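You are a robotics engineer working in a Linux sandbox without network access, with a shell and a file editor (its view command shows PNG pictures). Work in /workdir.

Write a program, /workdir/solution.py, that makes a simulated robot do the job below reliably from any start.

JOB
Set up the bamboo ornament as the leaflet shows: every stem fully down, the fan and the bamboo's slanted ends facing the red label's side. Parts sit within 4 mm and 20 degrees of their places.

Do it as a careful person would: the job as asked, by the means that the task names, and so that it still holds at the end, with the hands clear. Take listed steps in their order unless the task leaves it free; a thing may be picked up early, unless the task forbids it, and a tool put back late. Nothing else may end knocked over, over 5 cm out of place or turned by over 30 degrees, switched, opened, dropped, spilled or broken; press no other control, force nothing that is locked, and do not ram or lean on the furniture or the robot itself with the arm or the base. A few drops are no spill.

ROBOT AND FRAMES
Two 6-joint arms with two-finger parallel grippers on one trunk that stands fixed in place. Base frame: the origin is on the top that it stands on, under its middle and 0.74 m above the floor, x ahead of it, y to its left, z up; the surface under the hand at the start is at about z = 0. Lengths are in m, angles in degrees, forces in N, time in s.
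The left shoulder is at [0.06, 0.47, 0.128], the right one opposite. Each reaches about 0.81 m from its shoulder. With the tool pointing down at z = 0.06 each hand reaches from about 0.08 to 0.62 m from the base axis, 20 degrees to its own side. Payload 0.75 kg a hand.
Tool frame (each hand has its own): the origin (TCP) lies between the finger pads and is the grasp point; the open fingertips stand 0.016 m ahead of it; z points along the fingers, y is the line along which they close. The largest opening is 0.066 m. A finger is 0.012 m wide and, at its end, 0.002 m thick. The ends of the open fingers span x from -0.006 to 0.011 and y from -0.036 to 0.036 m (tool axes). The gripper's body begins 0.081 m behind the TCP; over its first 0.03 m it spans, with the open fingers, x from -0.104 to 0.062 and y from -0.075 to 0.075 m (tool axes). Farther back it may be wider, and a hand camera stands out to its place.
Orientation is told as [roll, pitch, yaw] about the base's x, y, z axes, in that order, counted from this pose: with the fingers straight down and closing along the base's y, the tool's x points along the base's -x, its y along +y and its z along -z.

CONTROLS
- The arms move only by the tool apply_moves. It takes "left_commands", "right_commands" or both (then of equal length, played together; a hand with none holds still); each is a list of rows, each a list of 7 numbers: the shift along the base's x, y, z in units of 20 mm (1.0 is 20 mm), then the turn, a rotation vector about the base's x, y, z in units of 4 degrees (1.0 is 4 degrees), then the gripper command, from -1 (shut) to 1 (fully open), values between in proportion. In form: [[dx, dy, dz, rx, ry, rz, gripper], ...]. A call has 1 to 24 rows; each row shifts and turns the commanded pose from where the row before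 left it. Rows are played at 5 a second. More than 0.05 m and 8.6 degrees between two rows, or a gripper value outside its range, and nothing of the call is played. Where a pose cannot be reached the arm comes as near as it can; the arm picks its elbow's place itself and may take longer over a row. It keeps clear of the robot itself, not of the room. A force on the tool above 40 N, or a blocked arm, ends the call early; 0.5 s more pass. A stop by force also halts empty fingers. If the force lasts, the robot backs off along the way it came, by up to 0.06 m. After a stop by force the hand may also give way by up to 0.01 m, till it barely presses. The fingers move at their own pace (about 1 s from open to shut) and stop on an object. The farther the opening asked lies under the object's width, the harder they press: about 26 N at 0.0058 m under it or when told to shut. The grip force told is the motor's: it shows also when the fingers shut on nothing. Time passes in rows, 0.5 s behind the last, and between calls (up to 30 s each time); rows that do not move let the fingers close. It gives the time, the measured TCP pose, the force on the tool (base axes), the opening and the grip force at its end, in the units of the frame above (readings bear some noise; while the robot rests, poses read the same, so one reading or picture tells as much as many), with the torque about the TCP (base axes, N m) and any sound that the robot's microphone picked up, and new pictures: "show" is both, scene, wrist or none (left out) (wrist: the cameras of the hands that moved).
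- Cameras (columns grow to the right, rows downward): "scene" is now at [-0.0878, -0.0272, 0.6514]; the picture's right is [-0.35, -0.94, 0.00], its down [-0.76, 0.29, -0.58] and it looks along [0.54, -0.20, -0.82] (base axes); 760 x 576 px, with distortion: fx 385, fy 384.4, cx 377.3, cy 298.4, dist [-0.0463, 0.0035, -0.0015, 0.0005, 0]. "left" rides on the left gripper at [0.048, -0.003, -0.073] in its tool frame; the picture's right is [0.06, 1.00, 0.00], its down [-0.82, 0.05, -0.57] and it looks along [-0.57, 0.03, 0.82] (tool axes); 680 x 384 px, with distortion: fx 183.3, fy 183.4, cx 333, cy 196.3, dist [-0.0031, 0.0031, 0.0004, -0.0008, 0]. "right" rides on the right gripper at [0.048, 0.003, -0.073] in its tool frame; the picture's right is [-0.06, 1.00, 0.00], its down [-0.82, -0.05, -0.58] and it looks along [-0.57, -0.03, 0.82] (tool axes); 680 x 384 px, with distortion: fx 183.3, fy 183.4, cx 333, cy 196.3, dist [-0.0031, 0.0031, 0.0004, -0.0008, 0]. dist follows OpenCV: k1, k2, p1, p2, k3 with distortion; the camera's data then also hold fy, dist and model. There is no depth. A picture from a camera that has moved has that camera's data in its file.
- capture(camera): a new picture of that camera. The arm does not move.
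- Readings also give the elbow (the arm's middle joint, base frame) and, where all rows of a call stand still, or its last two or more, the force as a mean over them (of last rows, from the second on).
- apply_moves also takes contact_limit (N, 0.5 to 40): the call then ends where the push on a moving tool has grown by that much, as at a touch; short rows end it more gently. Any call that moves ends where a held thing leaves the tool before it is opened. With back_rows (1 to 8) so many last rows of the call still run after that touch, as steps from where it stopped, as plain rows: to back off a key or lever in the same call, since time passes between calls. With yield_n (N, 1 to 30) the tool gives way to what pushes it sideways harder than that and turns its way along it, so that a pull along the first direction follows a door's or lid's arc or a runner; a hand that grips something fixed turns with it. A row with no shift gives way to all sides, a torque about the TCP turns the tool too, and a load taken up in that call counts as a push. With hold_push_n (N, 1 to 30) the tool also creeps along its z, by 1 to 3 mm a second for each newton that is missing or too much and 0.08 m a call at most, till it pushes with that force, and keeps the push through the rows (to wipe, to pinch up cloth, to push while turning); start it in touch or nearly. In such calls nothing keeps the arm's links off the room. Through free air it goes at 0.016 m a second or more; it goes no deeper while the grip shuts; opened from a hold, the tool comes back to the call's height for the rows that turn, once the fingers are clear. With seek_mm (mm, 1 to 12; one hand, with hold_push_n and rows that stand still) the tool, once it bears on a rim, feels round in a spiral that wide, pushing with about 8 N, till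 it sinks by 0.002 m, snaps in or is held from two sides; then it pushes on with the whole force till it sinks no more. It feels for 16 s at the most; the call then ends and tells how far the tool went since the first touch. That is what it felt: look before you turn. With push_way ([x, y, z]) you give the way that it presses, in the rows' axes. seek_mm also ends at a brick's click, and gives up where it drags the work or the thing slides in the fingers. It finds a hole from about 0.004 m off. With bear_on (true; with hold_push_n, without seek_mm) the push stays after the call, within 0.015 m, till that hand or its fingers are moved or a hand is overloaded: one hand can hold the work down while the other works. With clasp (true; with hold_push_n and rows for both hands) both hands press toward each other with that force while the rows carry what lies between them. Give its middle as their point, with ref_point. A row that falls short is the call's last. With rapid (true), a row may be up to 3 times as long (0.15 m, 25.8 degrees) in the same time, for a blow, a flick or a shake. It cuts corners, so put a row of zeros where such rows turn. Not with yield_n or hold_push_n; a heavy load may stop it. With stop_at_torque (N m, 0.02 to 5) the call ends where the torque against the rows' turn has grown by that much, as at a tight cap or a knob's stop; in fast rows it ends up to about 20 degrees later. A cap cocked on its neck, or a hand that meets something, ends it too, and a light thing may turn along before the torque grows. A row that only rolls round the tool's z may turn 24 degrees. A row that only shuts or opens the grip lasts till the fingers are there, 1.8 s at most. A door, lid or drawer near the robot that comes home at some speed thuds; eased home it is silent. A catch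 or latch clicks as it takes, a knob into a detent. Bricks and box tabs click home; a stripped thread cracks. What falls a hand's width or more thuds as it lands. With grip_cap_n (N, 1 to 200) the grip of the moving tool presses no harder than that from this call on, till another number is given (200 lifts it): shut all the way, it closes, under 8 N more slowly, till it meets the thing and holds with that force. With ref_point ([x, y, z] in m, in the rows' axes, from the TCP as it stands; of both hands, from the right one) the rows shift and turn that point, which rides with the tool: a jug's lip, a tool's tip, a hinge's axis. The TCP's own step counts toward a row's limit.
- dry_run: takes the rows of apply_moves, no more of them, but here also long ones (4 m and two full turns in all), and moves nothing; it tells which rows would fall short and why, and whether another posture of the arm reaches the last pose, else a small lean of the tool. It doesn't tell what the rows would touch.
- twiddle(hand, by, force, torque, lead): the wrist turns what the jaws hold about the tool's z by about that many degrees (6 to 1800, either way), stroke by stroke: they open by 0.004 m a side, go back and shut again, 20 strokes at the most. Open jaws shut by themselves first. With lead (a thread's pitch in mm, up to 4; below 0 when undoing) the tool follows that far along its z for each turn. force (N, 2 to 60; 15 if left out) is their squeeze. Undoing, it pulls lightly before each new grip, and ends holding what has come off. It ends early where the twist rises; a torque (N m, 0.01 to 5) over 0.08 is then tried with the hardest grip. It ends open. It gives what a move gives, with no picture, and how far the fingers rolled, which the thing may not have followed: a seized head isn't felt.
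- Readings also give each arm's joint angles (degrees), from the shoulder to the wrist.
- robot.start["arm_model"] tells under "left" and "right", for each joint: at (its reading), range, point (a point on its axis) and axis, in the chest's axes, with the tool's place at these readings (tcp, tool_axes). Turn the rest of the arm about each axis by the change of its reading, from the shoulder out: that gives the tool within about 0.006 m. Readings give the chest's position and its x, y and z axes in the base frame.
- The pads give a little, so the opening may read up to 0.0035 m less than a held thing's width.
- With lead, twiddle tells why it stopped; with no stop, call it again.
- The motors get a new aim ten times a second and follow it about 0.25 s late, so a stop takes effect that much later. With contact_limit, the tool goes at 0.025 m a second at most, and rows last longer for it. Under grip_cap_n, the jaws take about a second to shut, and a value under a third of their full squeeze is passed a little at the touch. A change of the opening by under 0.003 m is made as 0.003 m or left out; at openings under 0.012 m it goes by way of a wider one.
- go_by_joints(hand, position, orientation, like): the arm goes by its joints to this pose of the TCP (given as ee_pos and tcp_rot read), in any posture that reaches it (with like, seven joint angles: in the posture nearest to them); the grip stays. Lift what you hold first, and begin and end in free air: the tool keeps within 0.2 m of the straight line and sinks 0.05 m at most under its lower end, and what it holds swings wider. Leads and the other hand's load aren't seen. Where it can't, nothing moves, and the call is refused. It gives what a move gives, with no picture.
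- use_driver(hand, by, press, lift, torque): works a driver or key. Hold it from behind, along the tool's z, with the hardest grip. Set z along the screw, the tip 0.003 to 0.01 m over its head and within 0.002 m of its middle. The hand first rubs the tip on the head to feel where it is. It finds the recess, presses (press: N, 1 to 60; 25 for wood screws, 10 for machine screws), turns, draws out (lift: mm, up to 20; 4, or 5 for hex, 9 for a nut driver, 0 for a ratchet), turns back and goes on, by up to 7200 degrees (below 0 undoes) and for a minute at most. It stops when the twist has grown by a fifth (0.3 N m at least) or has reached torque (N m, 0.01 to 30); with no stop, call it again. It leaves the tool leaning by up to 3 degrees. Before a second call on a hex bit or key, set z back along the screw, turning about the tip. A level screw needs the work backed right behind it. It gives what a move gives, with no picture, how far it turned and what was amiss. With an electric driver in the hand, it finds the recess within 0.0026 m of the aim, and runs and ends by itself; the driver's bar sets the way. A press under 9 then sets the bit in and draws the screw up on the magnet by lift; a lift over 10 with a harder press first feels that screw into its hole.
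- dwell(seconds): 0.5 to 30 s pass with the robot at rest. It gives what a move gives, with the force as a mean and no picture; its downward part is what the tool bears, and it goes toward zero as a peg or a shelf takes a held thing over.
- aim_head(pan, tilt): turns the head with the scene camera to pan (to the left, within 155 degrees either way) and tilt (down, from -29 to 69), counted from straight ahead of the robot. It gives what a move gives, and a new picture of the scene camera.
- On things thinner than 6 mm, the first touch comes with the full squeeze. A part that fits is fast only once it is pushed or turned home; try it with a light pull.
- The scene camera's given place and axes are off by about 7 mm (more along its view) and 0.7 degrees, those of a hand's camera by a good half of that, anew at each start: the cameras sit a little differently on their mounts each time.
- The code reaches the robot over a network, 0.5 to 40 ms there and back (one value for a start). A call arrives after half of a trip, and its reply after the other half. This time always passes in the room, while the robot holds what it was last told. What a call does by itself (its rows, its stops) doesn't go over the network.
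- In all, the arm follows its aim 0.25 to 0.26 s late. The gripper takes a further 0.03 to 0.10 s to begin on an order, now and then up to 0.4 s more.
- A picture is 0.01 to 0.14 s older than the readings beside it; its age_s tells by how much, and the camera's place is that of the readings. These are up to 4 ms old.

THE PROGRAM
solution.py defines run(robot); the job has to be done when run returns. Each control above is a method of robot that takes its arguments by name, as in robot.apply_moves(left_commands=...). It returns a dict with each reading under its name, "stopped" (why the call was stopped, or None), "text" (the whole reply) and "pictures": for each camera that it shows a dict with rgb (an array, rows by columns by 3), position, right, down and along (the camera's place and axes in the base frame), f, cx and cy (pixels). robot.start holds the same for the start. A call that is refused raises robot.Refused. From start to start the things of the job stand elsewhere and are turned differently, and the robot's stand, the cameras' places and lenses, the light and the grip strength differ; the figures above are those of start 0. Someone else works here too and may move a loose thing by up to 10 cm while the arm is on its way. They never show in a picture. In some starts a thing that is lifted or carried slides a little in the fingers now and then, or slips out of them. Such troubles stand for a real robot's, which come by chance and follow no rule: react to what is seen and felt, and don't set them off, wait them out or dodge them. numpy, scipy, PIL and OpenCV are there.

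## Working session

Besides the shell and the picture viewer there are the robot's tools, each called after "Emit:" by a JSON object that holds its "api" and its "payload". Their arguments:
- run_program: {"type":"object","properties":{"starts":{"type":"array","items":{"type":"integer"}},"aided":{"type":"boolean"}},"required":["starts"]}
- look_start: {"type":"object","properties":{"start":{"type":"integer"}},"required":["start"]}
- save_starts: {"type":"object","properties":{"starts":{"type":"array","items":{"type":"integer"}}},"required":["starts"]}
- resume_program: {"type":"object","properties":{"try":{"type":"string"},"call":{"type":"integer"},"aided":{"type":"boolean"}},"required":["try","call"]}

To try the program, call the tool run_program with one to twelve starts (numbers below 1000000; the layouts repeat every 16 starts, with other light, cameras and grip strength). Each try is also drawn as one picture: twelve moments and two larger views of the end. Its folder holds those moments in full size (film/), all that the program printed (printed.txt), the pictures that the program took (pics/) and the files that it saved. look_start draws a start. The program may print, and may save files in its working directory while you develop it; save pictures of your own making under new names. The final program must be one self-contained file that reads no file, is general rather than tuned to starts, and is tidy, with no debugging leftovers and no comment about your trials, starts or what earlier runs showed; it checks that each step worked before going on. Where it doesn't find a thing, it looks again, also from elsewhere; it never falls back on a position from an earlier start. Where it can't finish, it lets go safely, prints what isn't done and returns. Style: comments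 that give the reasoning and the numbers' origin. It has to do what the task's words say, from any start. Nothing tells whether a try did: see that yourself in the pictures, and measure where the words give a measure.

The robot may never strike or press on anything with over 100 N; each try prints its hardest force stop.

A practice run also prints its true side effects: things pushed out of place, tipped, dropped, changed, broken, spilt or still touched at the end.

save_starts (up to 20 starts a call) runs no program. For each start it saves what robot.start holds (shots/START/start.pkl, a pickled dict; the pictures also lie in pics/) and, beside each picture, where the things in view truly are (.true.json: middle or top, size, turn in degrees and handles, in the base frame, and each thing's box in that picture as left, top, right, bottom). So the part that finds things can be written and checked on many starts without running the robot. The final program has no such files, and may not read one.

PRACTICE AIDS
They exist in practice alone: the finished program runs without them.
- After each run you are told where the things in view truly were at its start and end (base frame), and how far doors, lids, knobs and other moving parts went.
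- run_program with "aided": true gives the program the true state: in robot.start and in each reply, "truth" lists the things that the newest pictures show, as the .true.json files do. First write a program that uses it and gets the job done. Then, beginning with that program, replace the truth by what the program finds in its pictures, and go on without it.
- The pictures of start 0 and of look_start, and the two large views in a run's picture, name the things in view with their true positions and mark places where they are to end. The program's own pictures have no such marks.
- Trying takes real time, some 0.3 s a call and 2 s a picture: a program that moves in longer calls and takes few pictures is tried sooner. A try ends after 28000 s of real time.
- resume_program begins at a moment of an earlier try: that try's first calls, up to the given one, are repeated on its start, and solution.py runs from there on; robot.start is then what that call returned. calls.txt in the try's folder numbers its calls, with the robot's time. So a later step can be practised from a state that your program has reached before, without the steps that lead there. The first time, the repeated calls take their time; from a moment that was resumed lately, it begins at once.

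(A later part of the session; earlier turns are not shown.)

```bash
cd /workdir && cat src/i_job.py
```

```text
# ---------------------------------------------------------------- the job

CELLS = grid(np.arange(0.05, 0.62, 0.04), np.arange(-0.6, 0.2, 0.04), [0.03])  # the table, in spots
CLOSE, FAR = (0.11, 0.22), (0.2, 0.42)  # distances to look from


class Job:
    def __init__(self, robot):
        self.scene = Scene()
        self.arms = [Arm(robot, side, self.scene) for side in ("right", "left")]
        self.arms[0].other, self.arms[1].other = self.arms[::-1]
        self.attempt = {}  # {arm: tool pose} of the grasp or the placing that is under way

    @property
    def held(self):
        return self.arms[0].load or self.arms[1].load

    # ------------------------------------------------------------ looking

    def look_at(self, points, distances, earlier=(), weights=None, without=None, arms=None, merit=None):
        """Takes the view of some points that adds most to earlier ones. Gives None if there is
        none. An arm that holds a part stays where it is; an idle one gets out of the way."""
        weights = np.ones(len(points)) if weights is None else weights
        choices = []
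        for arm in arms or [arm for arm in self.arms if not arm.load]:
            q, cameras, gain = offers(arm, points, weights, distances, earlier,
                                      self.scene.things(without), bool(arm.other.load))
            gain *= (merit(q, cameras) if merit else 1) / (1 + 0.2 * norm((q - arm.q) * arm.LEVERS))
            choices += [(gain[n], arm, q[n]) for n in np.argsort(-gain)[:4] if gain[n] > 0]
        for _, arm, q in sorted(choices, key=lambda choice: -choice[0]):
            try:
                if not arm.other.load:
                    arm.make_room()
                return arm.travel(q, picture=True)
            except NoWay:
                continue
        return None

    def survey(self):
        """Looks the table over with both hand cameras. Most views also show the base's holes,
        from postures as different as can be, and so tell how each arm's readings are off."""
        scene, views, sightings = self.scene, [], []
        for arm, wanted in zip(self.arms, (9, 6)):
            def merit(q, cameras):
                been = [view.reading[0] for view in views if view.arm is arm]
                novelty = np.minimum(cdist(q, been).min(1), 1.6) if been else 1
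                if scene.base is None:
                    return novelty
                mouths = carry(scene.base, HOLE_MOUTHS)
                seen, directions = showing(arm.lens, arm.lens.open_area(arm.camera, arm.width),
                                           cameras, mouths, 0.27)
                return novelty * (0.1 + seen.min(1) * (directions[:, 0, 2] > 0.6))

            for _ in range(2 * wanted + 4):
                if sum(sighting[0].arm is arm for sighting in sightings) >= wanted:
                    break
                points, weights = CELLS, np.ones(len(CELLS))
                if scene.base is not None:
                    points = np.vstack([CELLS, carry(scene.base, HOLE_MOUTHS)])
                    weights = np.r_[weights, [len(CELLS) / len(HOLES) / 2] * len(HOLES)]
                view = self.look_at(points, FAR, views, weights, arms=[arm], merit=merit)
                if view:
                    views.append(view)
                    holes = find_holes(view)
                    if holes:
                        sightings.append((view, *holes))
                        scene.base, _ = calibrate(self.arms, sightings)
        for view in views:
            view.place()
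        sightings = [(view, *holes) for view in views if (holes := find_holes(view))]
        if any(sum(sighting[0].arm is arm for sighting in sightings) < 3 for arm in self.arms):
            raise Trouble("the base was not found")
        _, misfits = calibrate(self.arms, sightings)
        limit = max(1.1, np.median(misfits))
        scene.base, _ = calibrate(self.arms, [s for s, misfit in zip(sightings, misfits) if misfit <= limit])
        for arm in self.arms:
            balance(arm.lens, [view for view in views if view.arm is arm])
        for view in views:
            view.place()
        scene.leaflet = find_leaflet(views, scene)
        self.take_stock(views)

    def take_stock(self, views):
        """Finds the lost parts in these views, and takes more of them till all are sure: close
        ones of what is doubtful, others from wherever the table has been seen least and, since
        the fan hardly shows edge on, from new sides of the stands."""
        scene = self.scene
        # A bamboo may pass for a shorter one, and any green for needles: hence this order.
        wanted = sorted((part for part in scene.parts if part.lost),
                        key=lambda part: (part.kind is PINE, -part.kind.length))
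        hints = {part: part.place for part in wanted}
        for rounds_left in range(5, -1, -1):
            doubtful = []
            for part in (part for part in wanted if part.lost):
                fit = find_part(part.kind, hints[part], views, scene)
                if fit and fit.merit > part.kind.plain * np.interp(rounds_left, [0, 4], [0.62, 0.8]):
                    part.put(fit.frame)
                elif fit and fit.merit > FAINT:
                    hints[part] = fit.frame
                    doubtful.append(axis_points(part.kind, fit.frame))
            find_stands(views, scene)
            scene.mind_the_lost()
            if not (rounds_left and scene.sought):
                break
            stands = [carry(stand.frame, stand.half * grid([-0.6, 0.6], [-0.6, 0.6], [5]))
                      for stand in scene.stands.values() if len(doubtful) < len(scene.sought) or rounds_left < 4]
            for points, distances in [(points, CLOSE) for points in doubtful * 2 + stands] + [(CELLS, FAR)]:
                view = self.look_at(points, distances, views)
                views += [view] if view else []
        # Now that it is known what hides what, all can be measured better.
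        for part in (part for part in wanted if not part.lost):
            fit = fit_standing(part.kind, part.frame, views, scene, scene.things(part))
            if borne_out(fit):
                part.put(fit.frame)

    def search(self):
        """Something is not where it was. Looks the table over anew, most of all around the last
        places of what is missing, and gives up all that the new views speak against."""
        scene, views = self.scene, []
        scene.unseen = []
        self.withdraw()
        for arm in self.arms:
            arm.set_opening(WIDEST)
        scene.mind_the_lost()
        weights = 0.2 + sum(np.exp(-(norm(CELLS - part.place[:3, 3]) / 0.13) ** 2)
                            for part in scene.parts if part.lost and part.place is not None)
        for _ in range(5):
            view = self.look_at(CELLS, (0.16, 0.34), views, weights * np.ones(len(CELLS)))
            views += [view] if view else []
        track_base(views, scene)
        for part in scene.standing():
            part.lost = absent(part, self.fit(part, part_guess(part.kind, part.frame, 2, 2, 8), views), views, scene)
        track_stands(views, scene)
        self.take_stock(views)

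    def fit(self, part, guess, views, by_colour=False):
        scene = self.scene
        return Fitter(part.kind.look, guess, views, scene.things(part), scene.looks(part)).locate(scene.rng, by_colour)

    def verify(self, parts, views):
        """Measures parts in their holes. More views are taken of one that seems to be amiss."""
        scene = self.scene
        track_base(views, scene)
        for part in parts:
            hole, points = scene.hole_of(part), axis_points(part.kind, part.frame)
            guess = Guess(part.frame, part.frame, (0.7, 0.7, 4), (2, 2, 12 if part.kind.faces else 0))
            for more in (True, True, False):
                fit = self.fit(part, guess, best_views(views, points, 4))
                if borne_out(fit):
                    part.put(fit.frame)
                if not more or borne_out(fit) and scene.done(hole):
                    break
                view = self.look_at(points, CLOSE, views, without=part)
                if view:
                    views.append(view)
                    track_base([view], scene)
            part.lost = belied(fit)

    def inspect(self):
        """Goes over the whole ornament from several sides: a later part may have upset an earlier."""
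        parts, views = [part for part in self.scene.parts if self.scene.hole_of(part) is not None], []
        points = np.vstack([part.point([45, part.kind.length - 15]) for part in parts])
        for _ in range(4):
            view = self.look_at(points + 25 * MM * Z, (0.15, 0.26), views)
            views += [view] if view else []
        self.verify(parts, views)

    # ------------------------------------------------------------ handling

    def pick(self, arm, part, way, azimuth):
        """Takes a part up, or out of the other hand."""
        scene, kind, giver = self.scene, part.kind, part.holder
        grasp, width = GRASPS[kind].tools[way, azimuth], GRASPS[kind].width[way]
        self.attempt = {arm: part.frame @ grasp}
        if not giver:
            arm.make_room()
        arm.get_clear()
        arm.set_opening(width + 2 * SPARE if giver else
                        best_opening(arm, part.frame @ grasp, width, scene.around(part)))
        views = [arm.travel(posture(backed_off(part.frame @ grasp), arm.shoulder)[0], picture=True)]
        if giver:
            if not borne_out(self.measure(part, views + [giver.look()])):
                raise Trouble(f"the {kind.name} is not seen between the hands")
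        else:
            fit = self.fit(part, part_guess(kind, part.frame, 2, 2, 6), views)
            if borne_out(fit):
                part.put(fit.frame)
            elif absent(part, fit, views, scene):
                part.lost = True
                raise Trouble(f"the {kind.name} is not where it was")
        tool, opening = part.frame @ grasp, arm.opening
        arm.settle(backed_off(tool), (4, 3, 12))
        try:
            arm.glide(backed_off(tool, 0.4))
            arm.glide(tool)
            arm.settle(tool, (2.5, 2, 2.5))
            arm.set_opening(0)
            if not arm.grips(width):
                raise Trouble(f"the fingers did not close on the {kind.name}")
        except Trouble:
            part.lost = not giver  # things are not as they were thought to be, or have been upset
            self.let_go(arm, opening)
            raise
        out, foot = way_out(part), part.point([5])
        part.pass_to(arm)
        # The fingers have centred it.
        part.grip[1, 3] -= carry(part.grip, GRASPS[kind].height[way] * MM * Z[None])[0, 1]
        if giver:
            self.let_go(giver, giver.width + 2 * SPARE)
            return
        arm.lift(out)
        lifted = [arm.look()]
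        self.measure(part, lifted)
        # A stem may jam in its hole and take the light stand along; then both are set down again.
        for half, stand in scene.stands.items():
            if stand.distance(foot)[0] < 0 and stand_gone(half, views, lifted, scene):
                arm.lift(-out)
                self.let_go(arm, opening)
                part.lost = True
                raise Trouble(f"the stand has come up with the {kind.name}")

    def let_go(self, arm, opening, picture=False):
        arm.set_opening(opening)
        if arm.load:
            arm.load.pass_to(None)
        return arm.glide(backed_off(arm.tool), picture)

    def measure(self, part, views, swing=3):
        """Finds out how a held part sits in the fingers, and gives that Fit. A pose far from the
        expected one has to fit clearly better to be believed."""
        fit = self.fit(part, grip_guess(part, 1, swing, 3), views)
        swung = [grip_guess(part, 3, 20, 9)] * 3 * bool(fit.merit < part.kind.plain)
        slid = [grip_guess(part, 1.5, 3, 18)] * bool(fit.merit < FOUND)
        for guess in swung + slid:
            far = self.fit(part, guess, views, by_colour=True)
            fit = max(fit, far._replace(merit=far.merit - 0.12), key=lambda fit: fit.merit)
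        if borne_out(fit):
            part.put(fit.frame)
        return fit

    def sight(self, part, spot, watching=False):
        """Measures a held part against the base, with its own hand's camera and with the other
        one. That looks at a spot from the side; it goes there first unless it is `watching` it."""
        scene, arm, base, grip = self.scene, part.holder, self.scene.base, part.grip
        # It should see the foot now, the stem and the head over the spot, and some of the base.
        points = np.vstack([part.point([3]), spot + np.outer([4, 13, 26, 42, 12 + part.kind.heart], Z * MM),
                            carry(base, HOLE_MOUTHS + 4 * MM * Z)])
        weights = np.r_[1, 3, 3, 1.5, 1, 1.5, [0.25] * len(HOLES)]

        def crosswise(_, cameras):
            return 1 - 0.6 * (unit(cameras[:, :3, 3] - spot) @ swing_way(part)) ** 2

        views = [arm.look(), arm.other.look()] if watching else [arm.look()]
        for stays in (watching, False, False):
            view = None if stays else self.look_at(points, CLOSE, views, weights, merit=crosswise)
            views += [view] if view else []
            track_base(views, scene)
            if np.abs(carry(scene.base, HOLE_MOUTHS) - carry(base, HOLE_MOUTHS)).max() > 10 * MM:
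                raise Trouble("the base has been moved")
            # Views that do not show the swing would only spoil what is known of it.
            shown = any(swing_shows(part, view, scene.things()) for view in views)
            fit = self.measure(part, views, 3 if shown else 0.5)
            if borne_out(fit):
                break
        # Seen along its length, bamboo mirrors the base, and little shows of a fan in its hole. A
        # faint or a short outline will do if it is just where it should be.
        limit = 6 * MM if fit.merit > FOUND else 3 * MM
        if fit.merit < FAINT or norm(fit.frame[:3, 3] - part.frame[:3, 3]) > limit:
            raise Unseen(f"the {part.kind.name} is not seen in the fingers")
        part.put(fit.frame)
        if norm(part.grip[:3, 3] - grip[:3, 3]) > 12 * MM:
            raise Trouble(f"the {part.kind.name} has shifted in the fingers")

    def lower(self, part, mouth, aside):
        """Lowers a part into a hole in short steps, steering its foot to a point `aside` from
        the middle. The joints give about a millimetre for a newton, so a foot that lands on the
        rim shows as steps that fall short while the force grows."""
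        arm, aim, inside, owed, idle_force, mark = part.holder, mouth + aside, False, 0, -np.inf, -2.8 * MM
        for _ in range(24):
            foot = part.point(0)
            height = foot[2] - mouth[2]
            if height < LET_GO - (HOLE_DEPTH - 2) * MM:
                return
            if height < -3 * MM and not inside:
                aim, inside = foot, True  # the hole has shown where it truly is
            miss = (aim - foot) * [1, 1, 0]
            if norm(miss) < (0.8 if inside else 0.5) * MM or -3 * MM < height < 1 * MM:
                miss[:] = 0  # on the rim, a sideways move would drag the base along
            down = 3.5 * MM if -5 * MM < height < 9 * MM else 5.5 * MM
            arm.nudge(0.8 * miss - down * Z)
            short = down - (foot[2] - part.point(0)[2])
            owed = owed + short if short > 0.4 * down else 0
            if height > 3 * MM:
                idle_force = max(idle_force, arm.force[2])  # the joints' friction
            if owed > (10 if height > 8 * MM else 6) * MM or owed > 2 * MM and arm.force[2] > idle_force + 3:
                # Eased, a foot that has only caught on its chamfer slips in; then it is worth going on.
                arm.nudge(0.6 * owed * Z)
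                if part.point(0)[2] - mouth[2] > mark:
                    return
                mark, owed = part.point(0)[2] - mouth[2] - 1 * MM, 0

    def insert(self, part, hole, turned):
        scene, arm = self.scene, part.holder

        def mouth():
            return carry(scene.base, HOLE_MOUTHS)[hole]

        def tool_at(height):
            return scene.seat(hole) @ turn(Z, turned) @ along(Z, height) @ inverse(part.grip)

        self.attempt = {arm: tool_at(LET_GO)}
        arm.make_room()
        arm.other.set_opening(WIDEST)
        # Held from the side, it swings along its own camera's line of sight, and the bamboos may
        # hide its hole from the other camera. So that one first gets to see it high above them.
        if tool_at(0)[2, 2] > -0.8 and hole > ORDER.index(MIDDLE):
            with suppress(NoWay):
                arm.travel(posture(arm.clear_of(tool_at(HOVER), 0.12), arm.shoulder)[0])
                self.sight(part, part.point(0))
            arm.make_room()
        # It arrives well clear of its neighbours, as it is not yet known just how it is held.
        arm.travel(posture(arm.clear_of(tool_at(HOVER), 10 * MM), arm.shoulder)[0])
        arm.ahead = [tool_at(HOVER), tool_at(LET_GO), backed_off(tool_at(LET_GO))]
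        self.sight(part, mouth())
        arm.settle(tool_at(HOVER + 10 * MM), (3, 3, 3))
        arm.glide(tool_at(HOVER))
        self.sight(part, mouth(), watching=True)
        # A hole takes a foot that is up to 1.8 mm off. If it does not, other views are tried, and
        # then points all round.
        for peck in range(7):
            self.lower(part, mouth(), turn(Z, peck * 90 * DEG)[:3, 0] * (1.8 * MM if peck > 2 else 0))
            self.sight(part, mouth(), watching=peck != 1)
            height = part.point(0)[2] - HOLE_FLOOR * MM
            if height < (HOLE_DEPTH - 9) * MM:
                break
            arm.lift((HOVER - height) * Z)
            arm.settle(tool_at(HOVER), (3, 3, 4))
        else:
            raise Trouble(f"the {part.kind.name} did not go into its hole")
        view = self.let_go(arm, best_opening(arm, arm.tool, arm.width + 2 * MM, scene.obstacles()), picture=True)
        arm.ahead = []
        part.put(scene.seat(hole) @ turn(Z, heading(part.frame) - heading(scene.base)))
        self.verify([part], [view, arm.other.look()])

    def hand_over(self, plan):
        part, giver = plan.part, plan.part.holder
        frame, way, azimuth = plan.meeting()
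        giver.make_room()
        giver.travel(posture(frame @ inverse(part.grip), giver.shoulder)[0])
        self.pick(giver.other, part, way, azimuth)

    def put_down(self, part):
        """Lays a held part on the table. It may roll, so it has to be looked for afterwards."""
        arm, tool = part.holder, resting_place(part)
        arm.make_room()
        arm.travel(posture(shift(HOVER * Z) @ tool, arm.shoulder)[0])
        arm.glide(tool)
        self.let_go(arm, min(arm.width + 2 * SPARE, WIDEST))
        part.lost = True

    # ------------------------------------------------------------ the whole of it

    def advance(self, hole, whim):
        """Takes the next step toward filling a hole."""
        scene, kind, self.attempt = self.scene, ORDER[hole], {}
        if self.held and self.held.kind is not kind:
            self.put_down(self.held)
        placed = [scene.part_in(other) for other in range(len(HOLES)) if scene.done(other)]
        parts = [part for part in scene.parts if part.kind is kind and part not in placed]
        if not self.held and (scene.unsure or all(part.lost for part in parts)):
            self.search()
            return
        if self.held:
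            plan = Plan(self.arms, self.held, hole, whim)
        else:
            parts = [part for part in parts if part is scene.part_in(hole)] or parts
            plans = [Plan(self.arms, part, hole, whim) for part in parts if not part.lost]
            (cost, arm, way, azimuth), plan = min(((plan.first_grasp(), plan) for plan in plans),
                                                  key=lambda entry: entry[0][0])
            if not np.isfinite(cost):
                # Either the room kept for a lost part bars the way, or this one is misjudged.
                plan.part.lost, scene.sought = not any(part.lost for part in scene.parts), []
                scene.open_up(plan.part)
                raise Trouble(f"no way was found to take the {kind.name}")
            self.pick(arm, plan.part, way, azimuth)
        cost, turned = plan.seating()
        if np.isfinite(cost):
            self.insert(plan.part, hole, turned)
        else:
            self.hand_over(plan)

    def recover(self, trouble, regrasp):
        """Takes note of a part that has left the fingers, and draws a held one out of the base.
        It is laid down if it is to be grasped anew, or if it is not known how it is held."""
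        print("Trying again:", trouble)
        for arm, tool in self.attempt.items():
            arm.shunned.append(posture(tool, arm.shoulder)[0])
        for arm in self.arms:
            arm.ahead, part = [], arm.load
            if part:
                arm.call("dwell", seconds=1)  # emptied fingers take that long to shut
            if part and arm.emptied():
                part.pass_to(None)
                part.lost = True
                # If it has slid back into its hole, the fingers may still be around its tip.
                arm.set_opening(arm.held_width + SPARE)
                arm.glide(arm.clear_of(arm.tool, CUT * MM))
            elif part:
                foot = carry(inverse(self.scene.base), part.point([0]))[0]
                below = HOLE_FLOOR * MM + HOVER - foot[2]
                if np.abs(foot[:2]).max() < BASE_HALF * MM and below > 0:
                    arm.lift(below * Z)
                if regrasp or isinstance(trouble, Unseen):
                    self.put_down(part)

    def fill(self, hole):
        troubles = 0
        for arm in self.arms:
            arm.shunned = []
        for step in range(16):
            if self.scene.done(hole):
                return
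            try:
                self.advance(hole, whim=min(0.5 * step, 3))
            except (Trouble, ValueError) as trouble:  # the latter: a fit or a plan with nothing to go on
                troubles += 1
                try:
                    self.recover(trouble, regrasp=troubles % 3 == 0)
                except Trouble as further:
                    print("Still in trouble:", further)
        if not self.scene.done(hole):
            raise Trouble(f"the {ORDER[hole].name} could not be set")

    def missing(self):
        return [hole for hole in range(len(HOLES)) if not self.scene.done(hole)]

    def build(self):
        self.survey()
        for _ in range(3):
            for hole in self.missing():
                self.fill(hole)
            self.inspect()
            if not self.missing():
                return

    def withdraw(self):
        for arm in self.arms:
            arm.make_room()

    def leave(self):
        """Lets go of what is still held, and takes both hands away."""
        for _ in range(3):
            with suppress(Trouble):
                if self.held:
                    self.put_down(self.held)
        for arm in self.arms:
            if arm.load:
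                arm.touch_down()
                self.let_go(arm, min(arm.width + 2 * SPARE, WIDEST))
        self.withdraw()


def run(robot):
    job = Job(robot)
    for stage in job.build, job.leave:
        try:
            stage()
        except Exception as trouble:  # whatever it is, the hands have to let go and come away
            print("Giving up:", trouble)
    missing = [ORDER[hole].name for hole in job.missing()]
    print("Not in place: " + ", ".join(missing) if missing else "The ornament is set up.")
```

```bash
cd /workdir && cat src/a_head.py src/b_kin.py; grep -n "unhidden" src/*.py
```

```text
"""Sets up the bamboo ornament in the leaflet's order: three bamboos, two pine sprigs, the berry
and plum sprigs, the fan and the kale.

A hole takes a stem that is up to 1.8 mm off, while the arms' readings are off by several mm and
degrees. So nothing is put in blind:

1. Both hand cameras look the table over. The base's hole pattern in these views calibrates the
   arms. The parts are found by their colours, however they stand or lie, and measured by fitting
   their outlines.
2. For each part a hand, a grasp and a way are chosen that keep clear of everything. If no hand can
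   both take it and put it in the right way round, it is handed over, or set in and taken again.
3. Over its hole, the held part is measured against the base with both hand cameras, lowered in
   short steps that feel for the rim, let go, and measured again.
4. A step that fails raises Trouble: the hands draw back, the table is looked over for whatever has
   moved or dropped, and the step is planned anew. At the end the whole ornament is inspected.

Lengths are in m and angles in radians unless a comment says mm or degrees.
"""
from collections import namedtuple
from contextlib import suppress
from copy import copy
from itertools import combinations, permutations, product

import cv2
import numpy as np
from scipy.ndimage import map_coordinates
from scipy.optimize import least_squares
from scipy.spatial.distance import cdist
from scipy.spatial.transform import Rotation

MM, DEG = 1e-3, np.pi / 180
X, Y, Z = np.eye(3)
ORIGIN = np.eye(4)


class Trouble(Exception):
    """A step did not work; the caller looks again and tries anew."""


class NoWay(Trouble):
    """An arm cannot get to where it was sent; it has not set out."""


class Unseen(Trouble):
    """The pictures do not show a part in the fingers that should have it."""


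# ---------------------------------------------------------------- poses
# A pose is a 4 x 4 matrix. All helpers also take stacks of them.

def pose(rotation=np.eye(3), position=(0, 0, 0)):
    rotation, position = np.asarray(rotation, float), np.asarray(position, float)
    T = np.zeros(np.broadcast_shapes(rotation.shape[:-2], position.shape[:-1]) + (4, 4))
    T[..., :3, :3], T[..., :3, 3], T[..., 3, 3] = rotation, position, 1
    return T


def shift(position):
    return pose(position=position)


def along(axis, distance):
    return shift(np.multiply.outer(distance, axis))


def turn(axis, angle):
    return twist(np.multiply.outer(angle, np.r_[0, 0, 0, axis]))


def twist(step):
    """The pose of a shift (first three numbers) and a rotation vector (last three)."""
    step = np.asarray(step, float)
    rotation = Rotation.from_rotvec(step[..., 3:].reshape(-1, 3)).as_matrix()
    return pose(rotation.reshape(step.shape[:-1] + (3, 3)), step[..., :3])


def inverse(T):
    back = np.swapaxes(T[..., :3, :3], -1, -2)
    return pose(back, -(back @ T[..., :3, 3:])[..., 0])


def trued(T):
    """Rid of the rounding errors that would grow as poses are built on one another."""
    rotation = T[..., :3, :3]
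    return pose(1.5 * rotation - 0.5 * rotation @ np.swapaxes(rotation, -1, -2) @ rotation, T[..., :3, 3])


def carry(T, points):
    """Points (..., n, 3) given in the frame T, in the frame that T is given in."""
    return points @ np.swapaxes(T[..., :3, :3], -1, -2) + T[..., None, :3, 3]


def difference(start, end):
    """The shift and the rotation vector, in base axes, that lead from one pose to another."""
    rotation = end[..., :3, :3] @ np.swapaxes(start[..., :3, :3], -1, -2)
    vector = Rotation.from_matrix(rotation.reshape(-1, 3, 3)).as_rotvec()
    return np.concatenate([end[..., :3, 3] - start[..., :3, 3],
                           vector.reshape(rotation.shape[:-2] + (3,))], -1)


def norm(v):
    return np.linalg.norm(v, axis=-1)


def unit(v):
    return v / (norm(v)[..., None] + 1e-12)


def wrapped(angle):
    return (angle + np.pi) % (2 * np.pi) - np.pi


def heading(T):
    return np.arctan2(T[..., 1, 0], T[..., 0, 0])


def grid(*axes):
    """All combinations of the given values, one in each row."""
    return np.stack(np.meshgrid(*axes, indexing="ij"), -1).reshape(-1, len(axes)).astype(float)


# ---------------------------------------------------------------- the arm's geometry
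# Link lengths and the upper arm's crank are those of robot.start["arm_model"]. The joint limits
# are its ranges less a reserve; the wrist is kept bent one way, clear of its singular posture,
# so that every tool pose has one posture and the robot's own choice agrees with ours.
UPPER_ARM, CRANK, FOREARM, WRIST_TO_TCP = 0.30594, 11.31 * DEG, 0.3, 0.19974
SHOULDERS = {"left": np.array([0.06, 0.47, 0.128]), "right": np.array([0.06, -0.47, 0.128])}
LOWEST = np.array([-165, -96, 22, -162, 14, -162]) * DEG
HIGHEST = np.array([165, 65, 170, 162, 120, 162]) * DEG
WIDEST = 0.066


def links(q, shoulder):
    """Tool pose, elbow and wrist for joint angles q (..., 6)."""
    upper = turn(Z, q[..., 0]) @ turn(Y, q[..., 1] + CRANK)
    fore = upper @ turn(Y, q[..., 2] - CRANK)
    tool = fore @ turn(Z, q[..., 3]) @ turn(Y, q[..., 4]) @ turn(Z, q[..., 5])
    elbow = shoulder + UPPER_ARM * upper[..., :3, 2]
    wrist = elbow + FOREARM * fore[..., :3, 2]
    tool[..., :3, 3] = wrist + WRIST_TO_TCP * tool[..., :3, 2]
    return tool, elbow, wrist


def posture(tool, shoulder):
    """Joint angles for tool poses, and how far they keep from the limits (below 0: no way)."""
    wrist = tool[..., :3, 3] - WRIST_TO_TCP * tool[..., :3, 2] - shoulder
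    waist = np.arctan2(wrist[..., 1], wrist[..., 0])
    cosine = (norm(wrist) ** 2 - UPPER_ARM ** 2 - FOREARM ** 2) / (2 * UPPER_ARM * FOREARM)
    bend = np.arccos(np.clip(cosine, -1, 1))
    lean = (np.arctan2(norm(wrist[..., :2]), wrist[..., 2])
            - np.arctan2(FOREARM * np.sin(bend), UPPER_ARM + FOREARM * np.cos(bend)))
    hand = turn(Y, -lean - bend) @ turn(Z, -waist) @ tool
    q = np.stack([waist, lean - CRANK, bend + CRANK,
                  np.arctan2(hand[..., 1, 2], hand[..., 0, 2]),
                  np.arccos(np.clip(hand[..., 2, 2], -1, 1)),
                  np.arctan2(hand[..., 2, 1], -hand[..., 2, 0])], -1)
    return q, np.minimum(q - LOWEST, HIGHEST - q).min(-1)


def tool_facing(azimuth, tilt):
    """The tool tilted from straight down toward an azimuth, its camera on the lower side."""
    return turn(Z, azimuth) @ turn(Y, np.pi - np.asarray(tilt))


# The gripper as balls (x, y, z, radius in mm, tool axes), from the task's figures and from
# pictures of one hand taken by the other. A finger is a wedge: (z, from x, to x, thickness).
FINGER = [(15, -3, 8, 2.5), (10, -4.5, 9.5, 4), (4, -7, 11.5, 6), (-3, -9.5, 13.5, 8.5),
          (-12, -13, 16.5, 11.5), (-23, -17, 20, 15.5), (-35, -22, 24, 19.5),
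          (-47, -25, 27, 23), (-65, -21, 22, 26)]
FINGER_BALLS = MM * np.array([(x, t / 2, z, t / 2) for z, x0, x1, t in FINGER for x in
                              np.linspace(x0 + t / 2, x1 - t / 2, 3 if z < 0 else 4)])
BODY_BALLS = MM * np.array(
    [(x, y, -86, 12) for x in (-11, 12) for y in np.linspace(-66, 66, 9)]      # finger rail
    + [(-30, y, -86, 12) for y in (-18, 0, 18)] + [(-50, 0, -100, 16)]        # bracket
    + [(-86, 0, -116, 33), (48, 0, -82, 19), (32, 0, -92, 12)]                # both cameras
    + [(-10, 0, -113, 33), (-5, 0, -145, 32), (0, 0, -175, 34), (0, 0, -200, 36)])  # to the wrist


def gripper_balls(opening):
    """(n, 4) in tool axes, the fingers first."""
    finger = FINGER_BALLS + [0, opening / 2, 0, 0]
    return np.vstack([finger, finger * [1, -1, 1, 1], BODY_BALLS])


def arm_balls(q, shoulder, on_tool):
    """Centres (..., n, 3) and radii (n) of the whole arm, with the given balls on its tool."""
    tool, elbow, wrist = links(q, shoulder)
    fore = np.linspace(0, 0.86, 7)[:, None]
    upper = np.linspace(0.56, 0.88, 4)[:, None]
    centres = np.concatenate([carry(tool, on_tool[:, :3]),
                              elbow[..., None, :] * (1 - fore) + wrist[..., None, :] * fore,
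                              shoulder * (1 - upper) + elbow[..., None, :] * upper], -2)
    return centres, np.r_[on_tool[:, 3], [0.045] * 7, [0.055] * 4]


# ---------------------------------------------------------------- obstacles

class Solid:
    """A box with rounded upright edges; fully rounded, a cylinder. Sizes in mm, in its frame.
    Its top may be cut off at a slant, down by `slant` mm toward -y, or be domed."""

    def __init__(self, frame, x, y, z, rounding=0.0, slant=0.0, dome=0.0):
        spans = MM * np.array([x, y, z], float)
        self.half = (spans[:, 1] - spans[:, 0]) / 2
        self.frame = frame @ shift(spans.mean(1))
        self.rounding, self.slant, self.dome = rounding * MM, slant * MM, dome * MM
        self.extent = np.abs(self.frame[:3, :3]) @ self.half

    def moved(self, offset):
        solid = copy(self)
        solid.frame = shift(offset) @ self.frame
        return solid

    def distance(self, points):
        local = (points - self.frame[:3, 3]) @ self.frame[:3, :3]
        beyond = np.abs(local) - self.half
        side = corner_distance(beyond[:, 0], beyond[:, 1], self.rounding)
        distance = corner_distance(side, beyond[:, 2], self.dome)
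        if self.slant:
            normal = unit(np.array([0, -self.slant, 2 * self.half[1]]))
            distance = np.maximum(distance, (local - self.half) @ normal)
        return distance


def corner_distance(a, b, radius):
    a, b = a + radius, b + radius
    return np.hypot(np.maximum(a, 0), np.maximum(b, 0)) + np.minimum(np.maximum(a, b), 0) - radius


def block(frame, half_x, half_y, height):
    return Solid(frame, (-half_x, half_x), (-half_y, half_y), (0, height))


def cylinder(frame, radius, z, **top):
    return Solid(frame, (-radius, radius), (-radius, radius), z, radius, **top)


AMPLE = 0.03  # gaps are not worked out beyond this


def gaps(centres, radii, solids, balls=None):
    """The gap between each ball and the nearest solid, or the nearest of some other balls."""
    points = centres.reshape(-1, 3)
    size = np.broadcast_to(radii, centres.shape[:-1]).ravel()
    gap = np.full(len(points), AMPLE)
    columns = np.ascontiguousarray(points.T)

    def within(middle, extent):
        near = np.flatnonzero(np.abs(columns[2] - middle[2]) < size + (extent[2] + AMPLE))
        for i in (1, 0):
            near = near[np.abs(columns[i, near] - middle[i]) < size[near] + (extent[i] + AMPLE)]
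        return near

    for solid in solids:
        near = within(solid.frame[:3, 3], solid.extent)
        if len(near):
            gap[near] = np.minimum(gap[near], solid.distance(points[near]) - size[near])
    if balls is not None:
        others, other_radii = balls
        low, high = (others - other_radii[:, None]).min(0), (others + other_radii[:, None]).max(0)
        near = within((low + high) / 2, (high - low) / 2)
        for some in np.array_split(near, len(near) // 4000 + 1):
            apart = cdist(points[some], others) - other_radii
            gap[some] = np.minimum(gap[some], apart.min(1) - size[some])
    return gap.reshape(centres.shape[:-1])


src/e_view.py:53:def unhidden(eyes, points, solids, balls=None):
src/e_view.py:88:        return unhidden(self.eye, points, solids, self.screen)
src/h_plan.py:44:    free = unhidden(cameras[best, :3, 3], points, solids, screen)
```

```bash
cd /workdir && cat src/d_arm.py
```

```text
# ---------------------------------------------------------------- moving an arm

class Arm:
    """One arm. Its readings are off by some mm and degrees; `errors` holds what explains that:
    six joint offsets, a shift of the shoulder, and a shift and a turn of the camera on its mount.
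    Everything outside this class is in true poses and true joint angles."""

    ERROR_SIZES = np.r_[np.array([1, 0.5, 0.5, 2.5, 1.5, 2.5]) * DEG, [2.5 * MM] * 3,
                        [3 * MM] * 3, [0.4 * DEG] * 3]
    LEVERS = np.array([0.6, 0.6, 0.5, 0.25, 0.3, 0.13])  # how far each joint moves the hand, m/rad
    # A joint sags under its command by this much for each metre of lever that the arm's weight has
    # on it, and friction holds it till the command leads it by SLACK (both from logged moves; the
    # slack on the low side, as too much of it would make the joint overshoot).
    SOFTNESS = np.array([0, 2.15, 2.0, 4.5, 2.3, 0]) * DEG
    SLACK = np.array([0.22, 0.55, 0.38, 0.05, 0.05, 0.28]) * DEG

    def __init__(self, robot, side, scene):
        self.robot, self.side, self.scene = robot, side, scene
        self.other, self.errors = None, np.zeros(len(self.ERROR_SIZES))
        self.opening = WIDEST  # as told to the fingers
        self.load = None       # the Part in the fingers
        self.held_width = 0    # their opening when they took it
        self.ahead = []        # tool poses that it is about to take; the other arm keeps off them
        self.shunned = []      # postures in which a step has gone wrong
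        # The robot keeps the hand, taken as wide open, out of this (mapped with dry_run).
        self.guard = cylinder(shift(SHOULDERS[side] * [1, 1, 0]), 119, (0, 88))
        self.take_reading(robot.start)
        self.lead = np.zeros(6)  # where each joint's command lies within its slack
        picture = robot.start["pictures"][side]
        axes = np.array([picture["right"], picture["down"], picture["along"]]).T
        camera = pose(Rotation.from_matrix(axes).as_matrix(), picture["position"])
        self.mount = inverse(self.reading[1]) @ camera
        self.lens = Lens(picture)

    def take_reading(self, reply):
        joints = np.delete(reply[self.side + "_joint angles"], 2) * DEG
        if self.side == "left":
            joints *= [-1, 1, 1, -1, 1, -1]  # its rolling joints count the other way
        rotation = Rotation.from_euler("xyz", reply[self.side + "_tcp_rot"], degrees=True)
        self.reading = joints, pose(rotation.as_matrix() @ np.diag([-1, 1, -1]),
                                    reply[self.side + "_ee_pos"])
        self.width = reply[self.side + "_gripper_width"]
        self.force = np.array(reply[self.side + "_wrist_force"])

    def true_tool(self, joints, read_tool, errors):
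        shoulder = SHOULDERS[self.side]
        return (links(joints + errors[:6], shoulder + errors[6:9])[0]
                @ inverse(links(joints, shoulder)[0]) @ read_tool)

    @property
    def shoulder(self):
        return SHOULDERS[self.side] + self.errors[6:9]

    @property
    def camera(self):
        """The camera's pose on the tool."""
        return self.mount @ twist(self.errors[9:])

    @property
    def tool(self):
        return self.true_tool(*self.reading, self.errors)

    @property
    def q(self):
        return posture(self.tool, self.shoulder)[0]

    def on_tool(self):
        """The balls that ride on the tool as it is now, its load among them."""
        balls = gripper_balls(self.width)
        return np.vstack([balls, self.load.balls_in(self.load.grip)]) if self.load else balls

    def balls(self, tools, on_tool):
        """Centres and radii of the arm in all of these poses together."""
        centres, radii = arm_balls(posture(np.array(tools), self.shoulder)[0], self.shoulder, on_tool)
        return centres.reshape(-1, 3), np.tile(radii, len(tools))

    def claim(self):
        """The room that the other arm has to leave to this one."""
        return self.balls([self.tool] + self.ahead, self.on_tool())

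    def screen(self, ahead=()):
        """What of it may hide something from the other arm's camera."""
        return self.balls([self.tool, *ahead], gripper_balls(self.width))

    def clearance(self, q, on_tool=None, solids=None, shun_other=True):
        """The least gap to anything in postures q. Parts far from the TCP count as a little
        bigger, since a degree or two of sag moves them more."""
        on_tool = self.on_tool() if on_tool is None else on_tool
        centres, radii = arm_balls(q, self.shoulder, on_tool)
        count = len(on_tool)
        radii[:count] += 0.03 * norm(on_tool[:, :3])
        gap = gaps(centres, radii, self.scene.obstacles() if solids is None else solids,
                   self.other.claim() if shun_other else None).min(-1)
        own = norm(centres[..., :count:3, None, :] - centres[..., None, -4:, :])
        read_tool, hand = links(q - self.errors[:6], SHOULDERS[self.side])[0], gripper_balls(WIDEST)
        return np.min([gap, (own - radii[:count:3, None] - radii[-4:]).min((-1, -2)),
                       gaps(carry(read_tool, hand[:, :3]), hand[:, 3], [self.guard]).min(-1)], 0)

    def call(self, control, **arguments):
        try:
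            reply = getattr(self.robot, control)(**arguments)
        except self.robot.Refused as refusal:
            raise Trouble(f"the robot refused a move: {refusal}") from None
        self.take_reading(reply)
        self.other.take_reading(reply)
        return reply

    def sag(self, q):
        """The weight counts as one part at the hand's middle and 0.35 of that at the elbow."""
        tool, elbow, wrist = links(q[:, None] + 1e-4 * np.vstack([np.zeros(6), np.eye(6)]), self.shoulder)
        height = 0.35 * elbow[..., 2] + wrist[..., 2] + 0.1 * tool[..., 2, 2]
        return self.SOFTNESS * (height[:, 1:] - height[:, :1]) / 1e-4

    def follow(self, postures, picture=False):
        """Moves through these postures. The rows count from where the arm is read to be, and allow
        for the change in its sag. Where a joint turns round, its command crosses the slack at once."""
        path, leads = np.vstack([self.q, postures]), [self.lead]
        for step in np.diff(path, axis=0):
            leads.append(np.clip(leads[-1] + 10 * step, -self.SLACK, self.SLACK))
        aims = links(path + leads + self.sag(path) - self.errors[:6], SHOULDERS[self.side])[0]
        rows = []
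        for step in difference(aims[:-1], aims[1:]) / ([20 * MM] * 3 + [4 * DEG] * 3):
            count = int(max(norm(step[:3]) / 2.4, norm(step[3:]) / 2.1)) + 1  # within a row's limits
            rows += [[*map(float, step / count), self.grip_command]] * count
        self.lead = np.zeros(6)
        view = self.play(rows, picture)
        # A joint that has not stirred has taken up its part of the move in its slack.
        stuck = np.abs(self.q - path[0]) < 0.15 * DEG
        self.lead = np.clip(leads[-1] + stuck * (path[-1] - self.q), -self.SLACK, self.SLACK)
        return view

    @property
    def grip_command(self):
        return float(np.clip(2 * self.opening / WIDEST - 1, -1, 1))

    def still(self, count):
        return [[0.0] * 6 + [self.grip_command]] * count

    def play(self, rows, picture=False):
        """Plays rows; gives a View from their end if asked. A stop, or a load lost, is Trouble."""
        rows = rows + self.still(2 if picture else 0)
        for first in range(0, len(rows), 24):
            last = first + 24 >= len(rows)
            reply = self.call("apply_moves", show="wrist" if picture and last else "none",
                              **{self.side + "_commands": rows[first:first + 24]})
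            if reply["stopped"]:
                raise Trouble(f"the {self.side} arm was stopped: {reply['stopped']}")
            if self.load and self.emptied():
                raise Trouble(f"the {self.load.kind.name} has slipped out of the fingers")
        return View(self, reply) if picture else None

    def look(self):
        return self.play([], picture=True)

    def line(self, goal, step=10 * MM):
        """Postures that take the tool straight to a pose."""
        start = self.tool
        way = difference(start, goal)
        count = int(np.ceil(max(norm(way[:3]) / step, norm(way[3:]) / (5 * DEG), 1)))
        steps = twist(np.linspace(0, 1, count + 1)[1:, None] * way)
        poses = pose(steps[:, :3, :3] @ start[:3, :3], steps[:, :3, 3] + start[:3, 3])
        return posture(poses, self.shoulder)[0]

    def glide(self, goal, picture=False):
        return self.follow(self.line(goal), picture)

    def nudge(self, offset):
        self.glide(shift(offset) @ self.tool)

    def settle(self, goal, within):
        """Works the tool in on a pose, as friction leaves it short. `within`: mm along its axes."""
        before = np.zeros(3)
        for _ in range(5):
            miss = difference(ORIGIN, inverse(goal) @ self.tool)
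            if (np.abs(miss[:3]) < np.multiply(within, MM)).all() and norm(miss[3:]) < 1.5 * DEG:
                return
            if miss[:3] @ unit(before) > max(0.8 * norm(before), 8 * MM):
                raise Trouble(f"something holds the {self.side} hand up")
            before = miss[:3]
            self.glide(goal)

    def lift(self, offset):
        """Moves by an offset, and on along it till the readings show that it has got there."""
        goal, way = self.tool[:3, 3] + offset, unit(offset)
        for _ in range(3):
            left = (goal - self.tool[:3, 3]) @ way
            if left < 3 * MM:
                return
            self.nudge(left * way)

    def touch_down(self):
        """Goes straight down till it meets something, by 0.36 m at the most."""
        rows = [[0, 0, -0.75, 0, 0, 0, self.grip_command]] * 24
        self.call("apply_moves", show="none", contact_limit=6, **{self.side + "_commands": rows})

    def set_opening(self, opening):
        if abs(opening - self.opening) > 1 * MM:
            self.opening = min(opening, WIDEST)
            self.play(self.still(1))

    def grips(self, width):
        """Whether the shut fingers have met something about that wide. The pads give up to 3.5 mm,
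        and a sprig's head is thinner in places than its outline."""
        return width - 9 * MM < self.width < width + 4 * MM

    def emptied(self):
        """Whether the fingers have lost their hold; on a good one they close by 1.2 mm at most."""
        return self.width < max(self.held_width - 4 * MM, 0.4 * MM)

    def clear_of(self, tool, least=0.0):
        """The pose nearest to the given one, and at least so much higher, that has 15 mm of room
        all round and a straight way to it that is nowhere tighter than there."""
        offsets = np.vstack([grid([-1, 0, 1], [-1, 0, 1], [0]) * side + height * Z for side in (10 * MM, 22 * MM)
                             for height in np.r_[0, 6, 12:140:16] * MM + least]
                            + [np.outer(np.r_[15:100:15] * -MM, tool[:3, 2]) + least * Z])
        q, room = posture(along(offsets, np.linspace(0, 1, 7)) @ tool, self.shoulder)
        gap = self.clearance(q)
        lack = (np.maximum(15 * MM - gap[-1], 0) + 3 * np.maximum(gap[0] - gap.min(0), 0)
                + np.maximum(np.minimum(room[0], 0) - room.min(0), 0))
        return shift(offsets[(norm(offsets) + 15 * lack).argmin()]) @ tool

    def get_clear(self):
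        for enough in (10 * MM, 4 * MM, 0):
            if self.clearance(self.q) < enough:
                self.glide(self.clear_of(self.tool))

    def route(self, goal, rng):
        """Postures from here to a goal, joined by straight runs in the joints that keep clear of
        everything. A tree of runs grows from either end toward random stops till the two meet."""
        ends = np.array([self.q, goal])
        on_tool, solids = self.on_tool(), self.scene.obstacles()
        at_ends = self.clearance(ends, on_tool, solids)
        if at_ends[1] < 0 or (goal < LOWEST - 3 * DEG).any() or (goal > HIGHEST + 3 * DEG).any():
            raise NoWay(f"the {self.side} arm cannot be where it should go")

        def reach(a, b):
            """Gives b if the run from a to b is free, else a posture short of what blocks it.
            Near its ends a way may be as tight as they are; it has to open up from there."""
            q = np.linspace(a, b, int(np.abs(b - a) @ self.LEVERS / (15 * MM)) + 3)
            away = norm((q[:, None] - ends) * self.LEVERS)
            needed = np.minimum((at_ends - 3 * MM + 0.06 * care * away).min(1), care * 18 * MM)
            blocked = self.clearance(q, on_tool, solids) < needed
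            return q[int(0.7 * blocked.argmax())] if blocked.any() else b

        def grow(tree, stop):
            way = min(tree, key=lambda way: norm((way[-1] - stop) * self.LEVERS))
            tree.append(way + [reach(way[-1], stop)])
            return tree[-1]

        def shortened(way):
            for _ in range(50):
                a, b = np.sort(rng.integers(0, len(way) - 1, 2))
                cut = [way[n] + rng.choice([n == b, rng.random()]) * (way[n + 1] - way[n]) for n in (a, b)]
                if a < b and reach(*cut) is cut[1]:
                    way = way[:a + 1] + cut + way[b + 1:]
                    way = [q for q, before in zip(way, [np.inf] + way) if norm(q - before) > 1e-6]
            return np.array(way)

        care = 1
        if reach(ends[0], goal) is goal:
            return ends
        # The stops lie around the straight way, mostly above it, and ever farther out. From under
        # the other arm the only way out may be backward, so some lie behind the tool.
        count = 600
        share = np.clip(rng.uniform(-0.4, 1.4, (count, 1)), 0, 1)
        size, spread = rng.uniform(0.1, 1, (count, 1)), np.linspace(0.5, 3, count)[:, None]
        tools = links(ends[0] * (1 - share) + ends[1] * share, self.shoulder)[0]
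        up = np.where(rng.random((count, 1)) < 0.2, -tools[:, :3, 2], Z)
        tools[:, :3, 3] += size * (spread * rng.normal(0, 0.05, (count, 3)) + 0.2 * up)
        tools = tools @ twist(size * spread * rng.normal(0, [0] * 3 + [0.25] * 3, (count, 6)))
        trees = [[ends[0]]], [[ends[1]]]
        for n, stop in enumerate(np.clip(posture(tools, self.shoulder)[0], LOWEST, HIGHEST)):
            care = np.interp(n, [200, count], [1, 0.4])  # a tight way is better than none
            first = grow(trees[n % 2], stop)
            second = grow(trees[1 - n % 2], first[-1])
            if second[-1] is first[-1]:
                way = first + second[-2::-1]
                return shortened(way[::-1] if n % 2 else way)
        raise NoWay(f"no free way for the {self.side} arm")

    def travel(self, goal, picture=False):
        """Goes to a posture around the obstacles, slowly at both ends and where it is tight."""
        self.get_clear()
        way = self.route(goal, self.scene.rng)
        fine = np.vstack([np.linspace(a, b, 30)[1:] for a, b in zip(way, way[1:])])
        fine = np.vstack([way[:1], fine])
        tools = links(fine, self.shoulder)[0]
        steps = difference(tools[:-1], tools[1:])
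        # A row is at most 32 mm, 7.5 degrees of the tool and 10 degrees of any joint.
        rows = np.max([norm(steps[:, :3]) / (32 * MM), norm(steps[:, 3:]) / (7.5 * DEG),
                       np.abs(np.diff(fine, axis=0)).max(1) / (10 * DEG)], 0)
        time = np.r_[0, np.cumsum(rows * np.interp(self.clearance(fine[1:]), [18 * MM, AMPLE], [1.7, 1]))]
        pace = np.minimum(1, 0.4 * (1 + np.arange(int(time[-1]) + 3)))
        pace = np.minimum(pace, pace[::-1])
        ticks = np.cumsum(pace) / pace.sum() * time[-1]
        postures = np.stack([np.interp(ticks, time, joint) for joint in fine.T], 1)
        return self.follow(postures, picture)

    def park(self):
        """Goes high over its own side of the table, out of the other arm's way."""
        tool = shift([0.27, SHOULDERS[self.side][1], 0.36]) @ tool_facing(0, 0)
        goal = posture(tool, self.shoulder)[0]
        if np.abs(goal - self.q).max() > 6 * DEG:
            self.travel(goal)

    def make_room(self):
        """Sends the other arm away. If this one bars its way, this one goes first."""
        try:
            self.other.park()
        except NoWay:
            self.park()
            self.other.park()
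```

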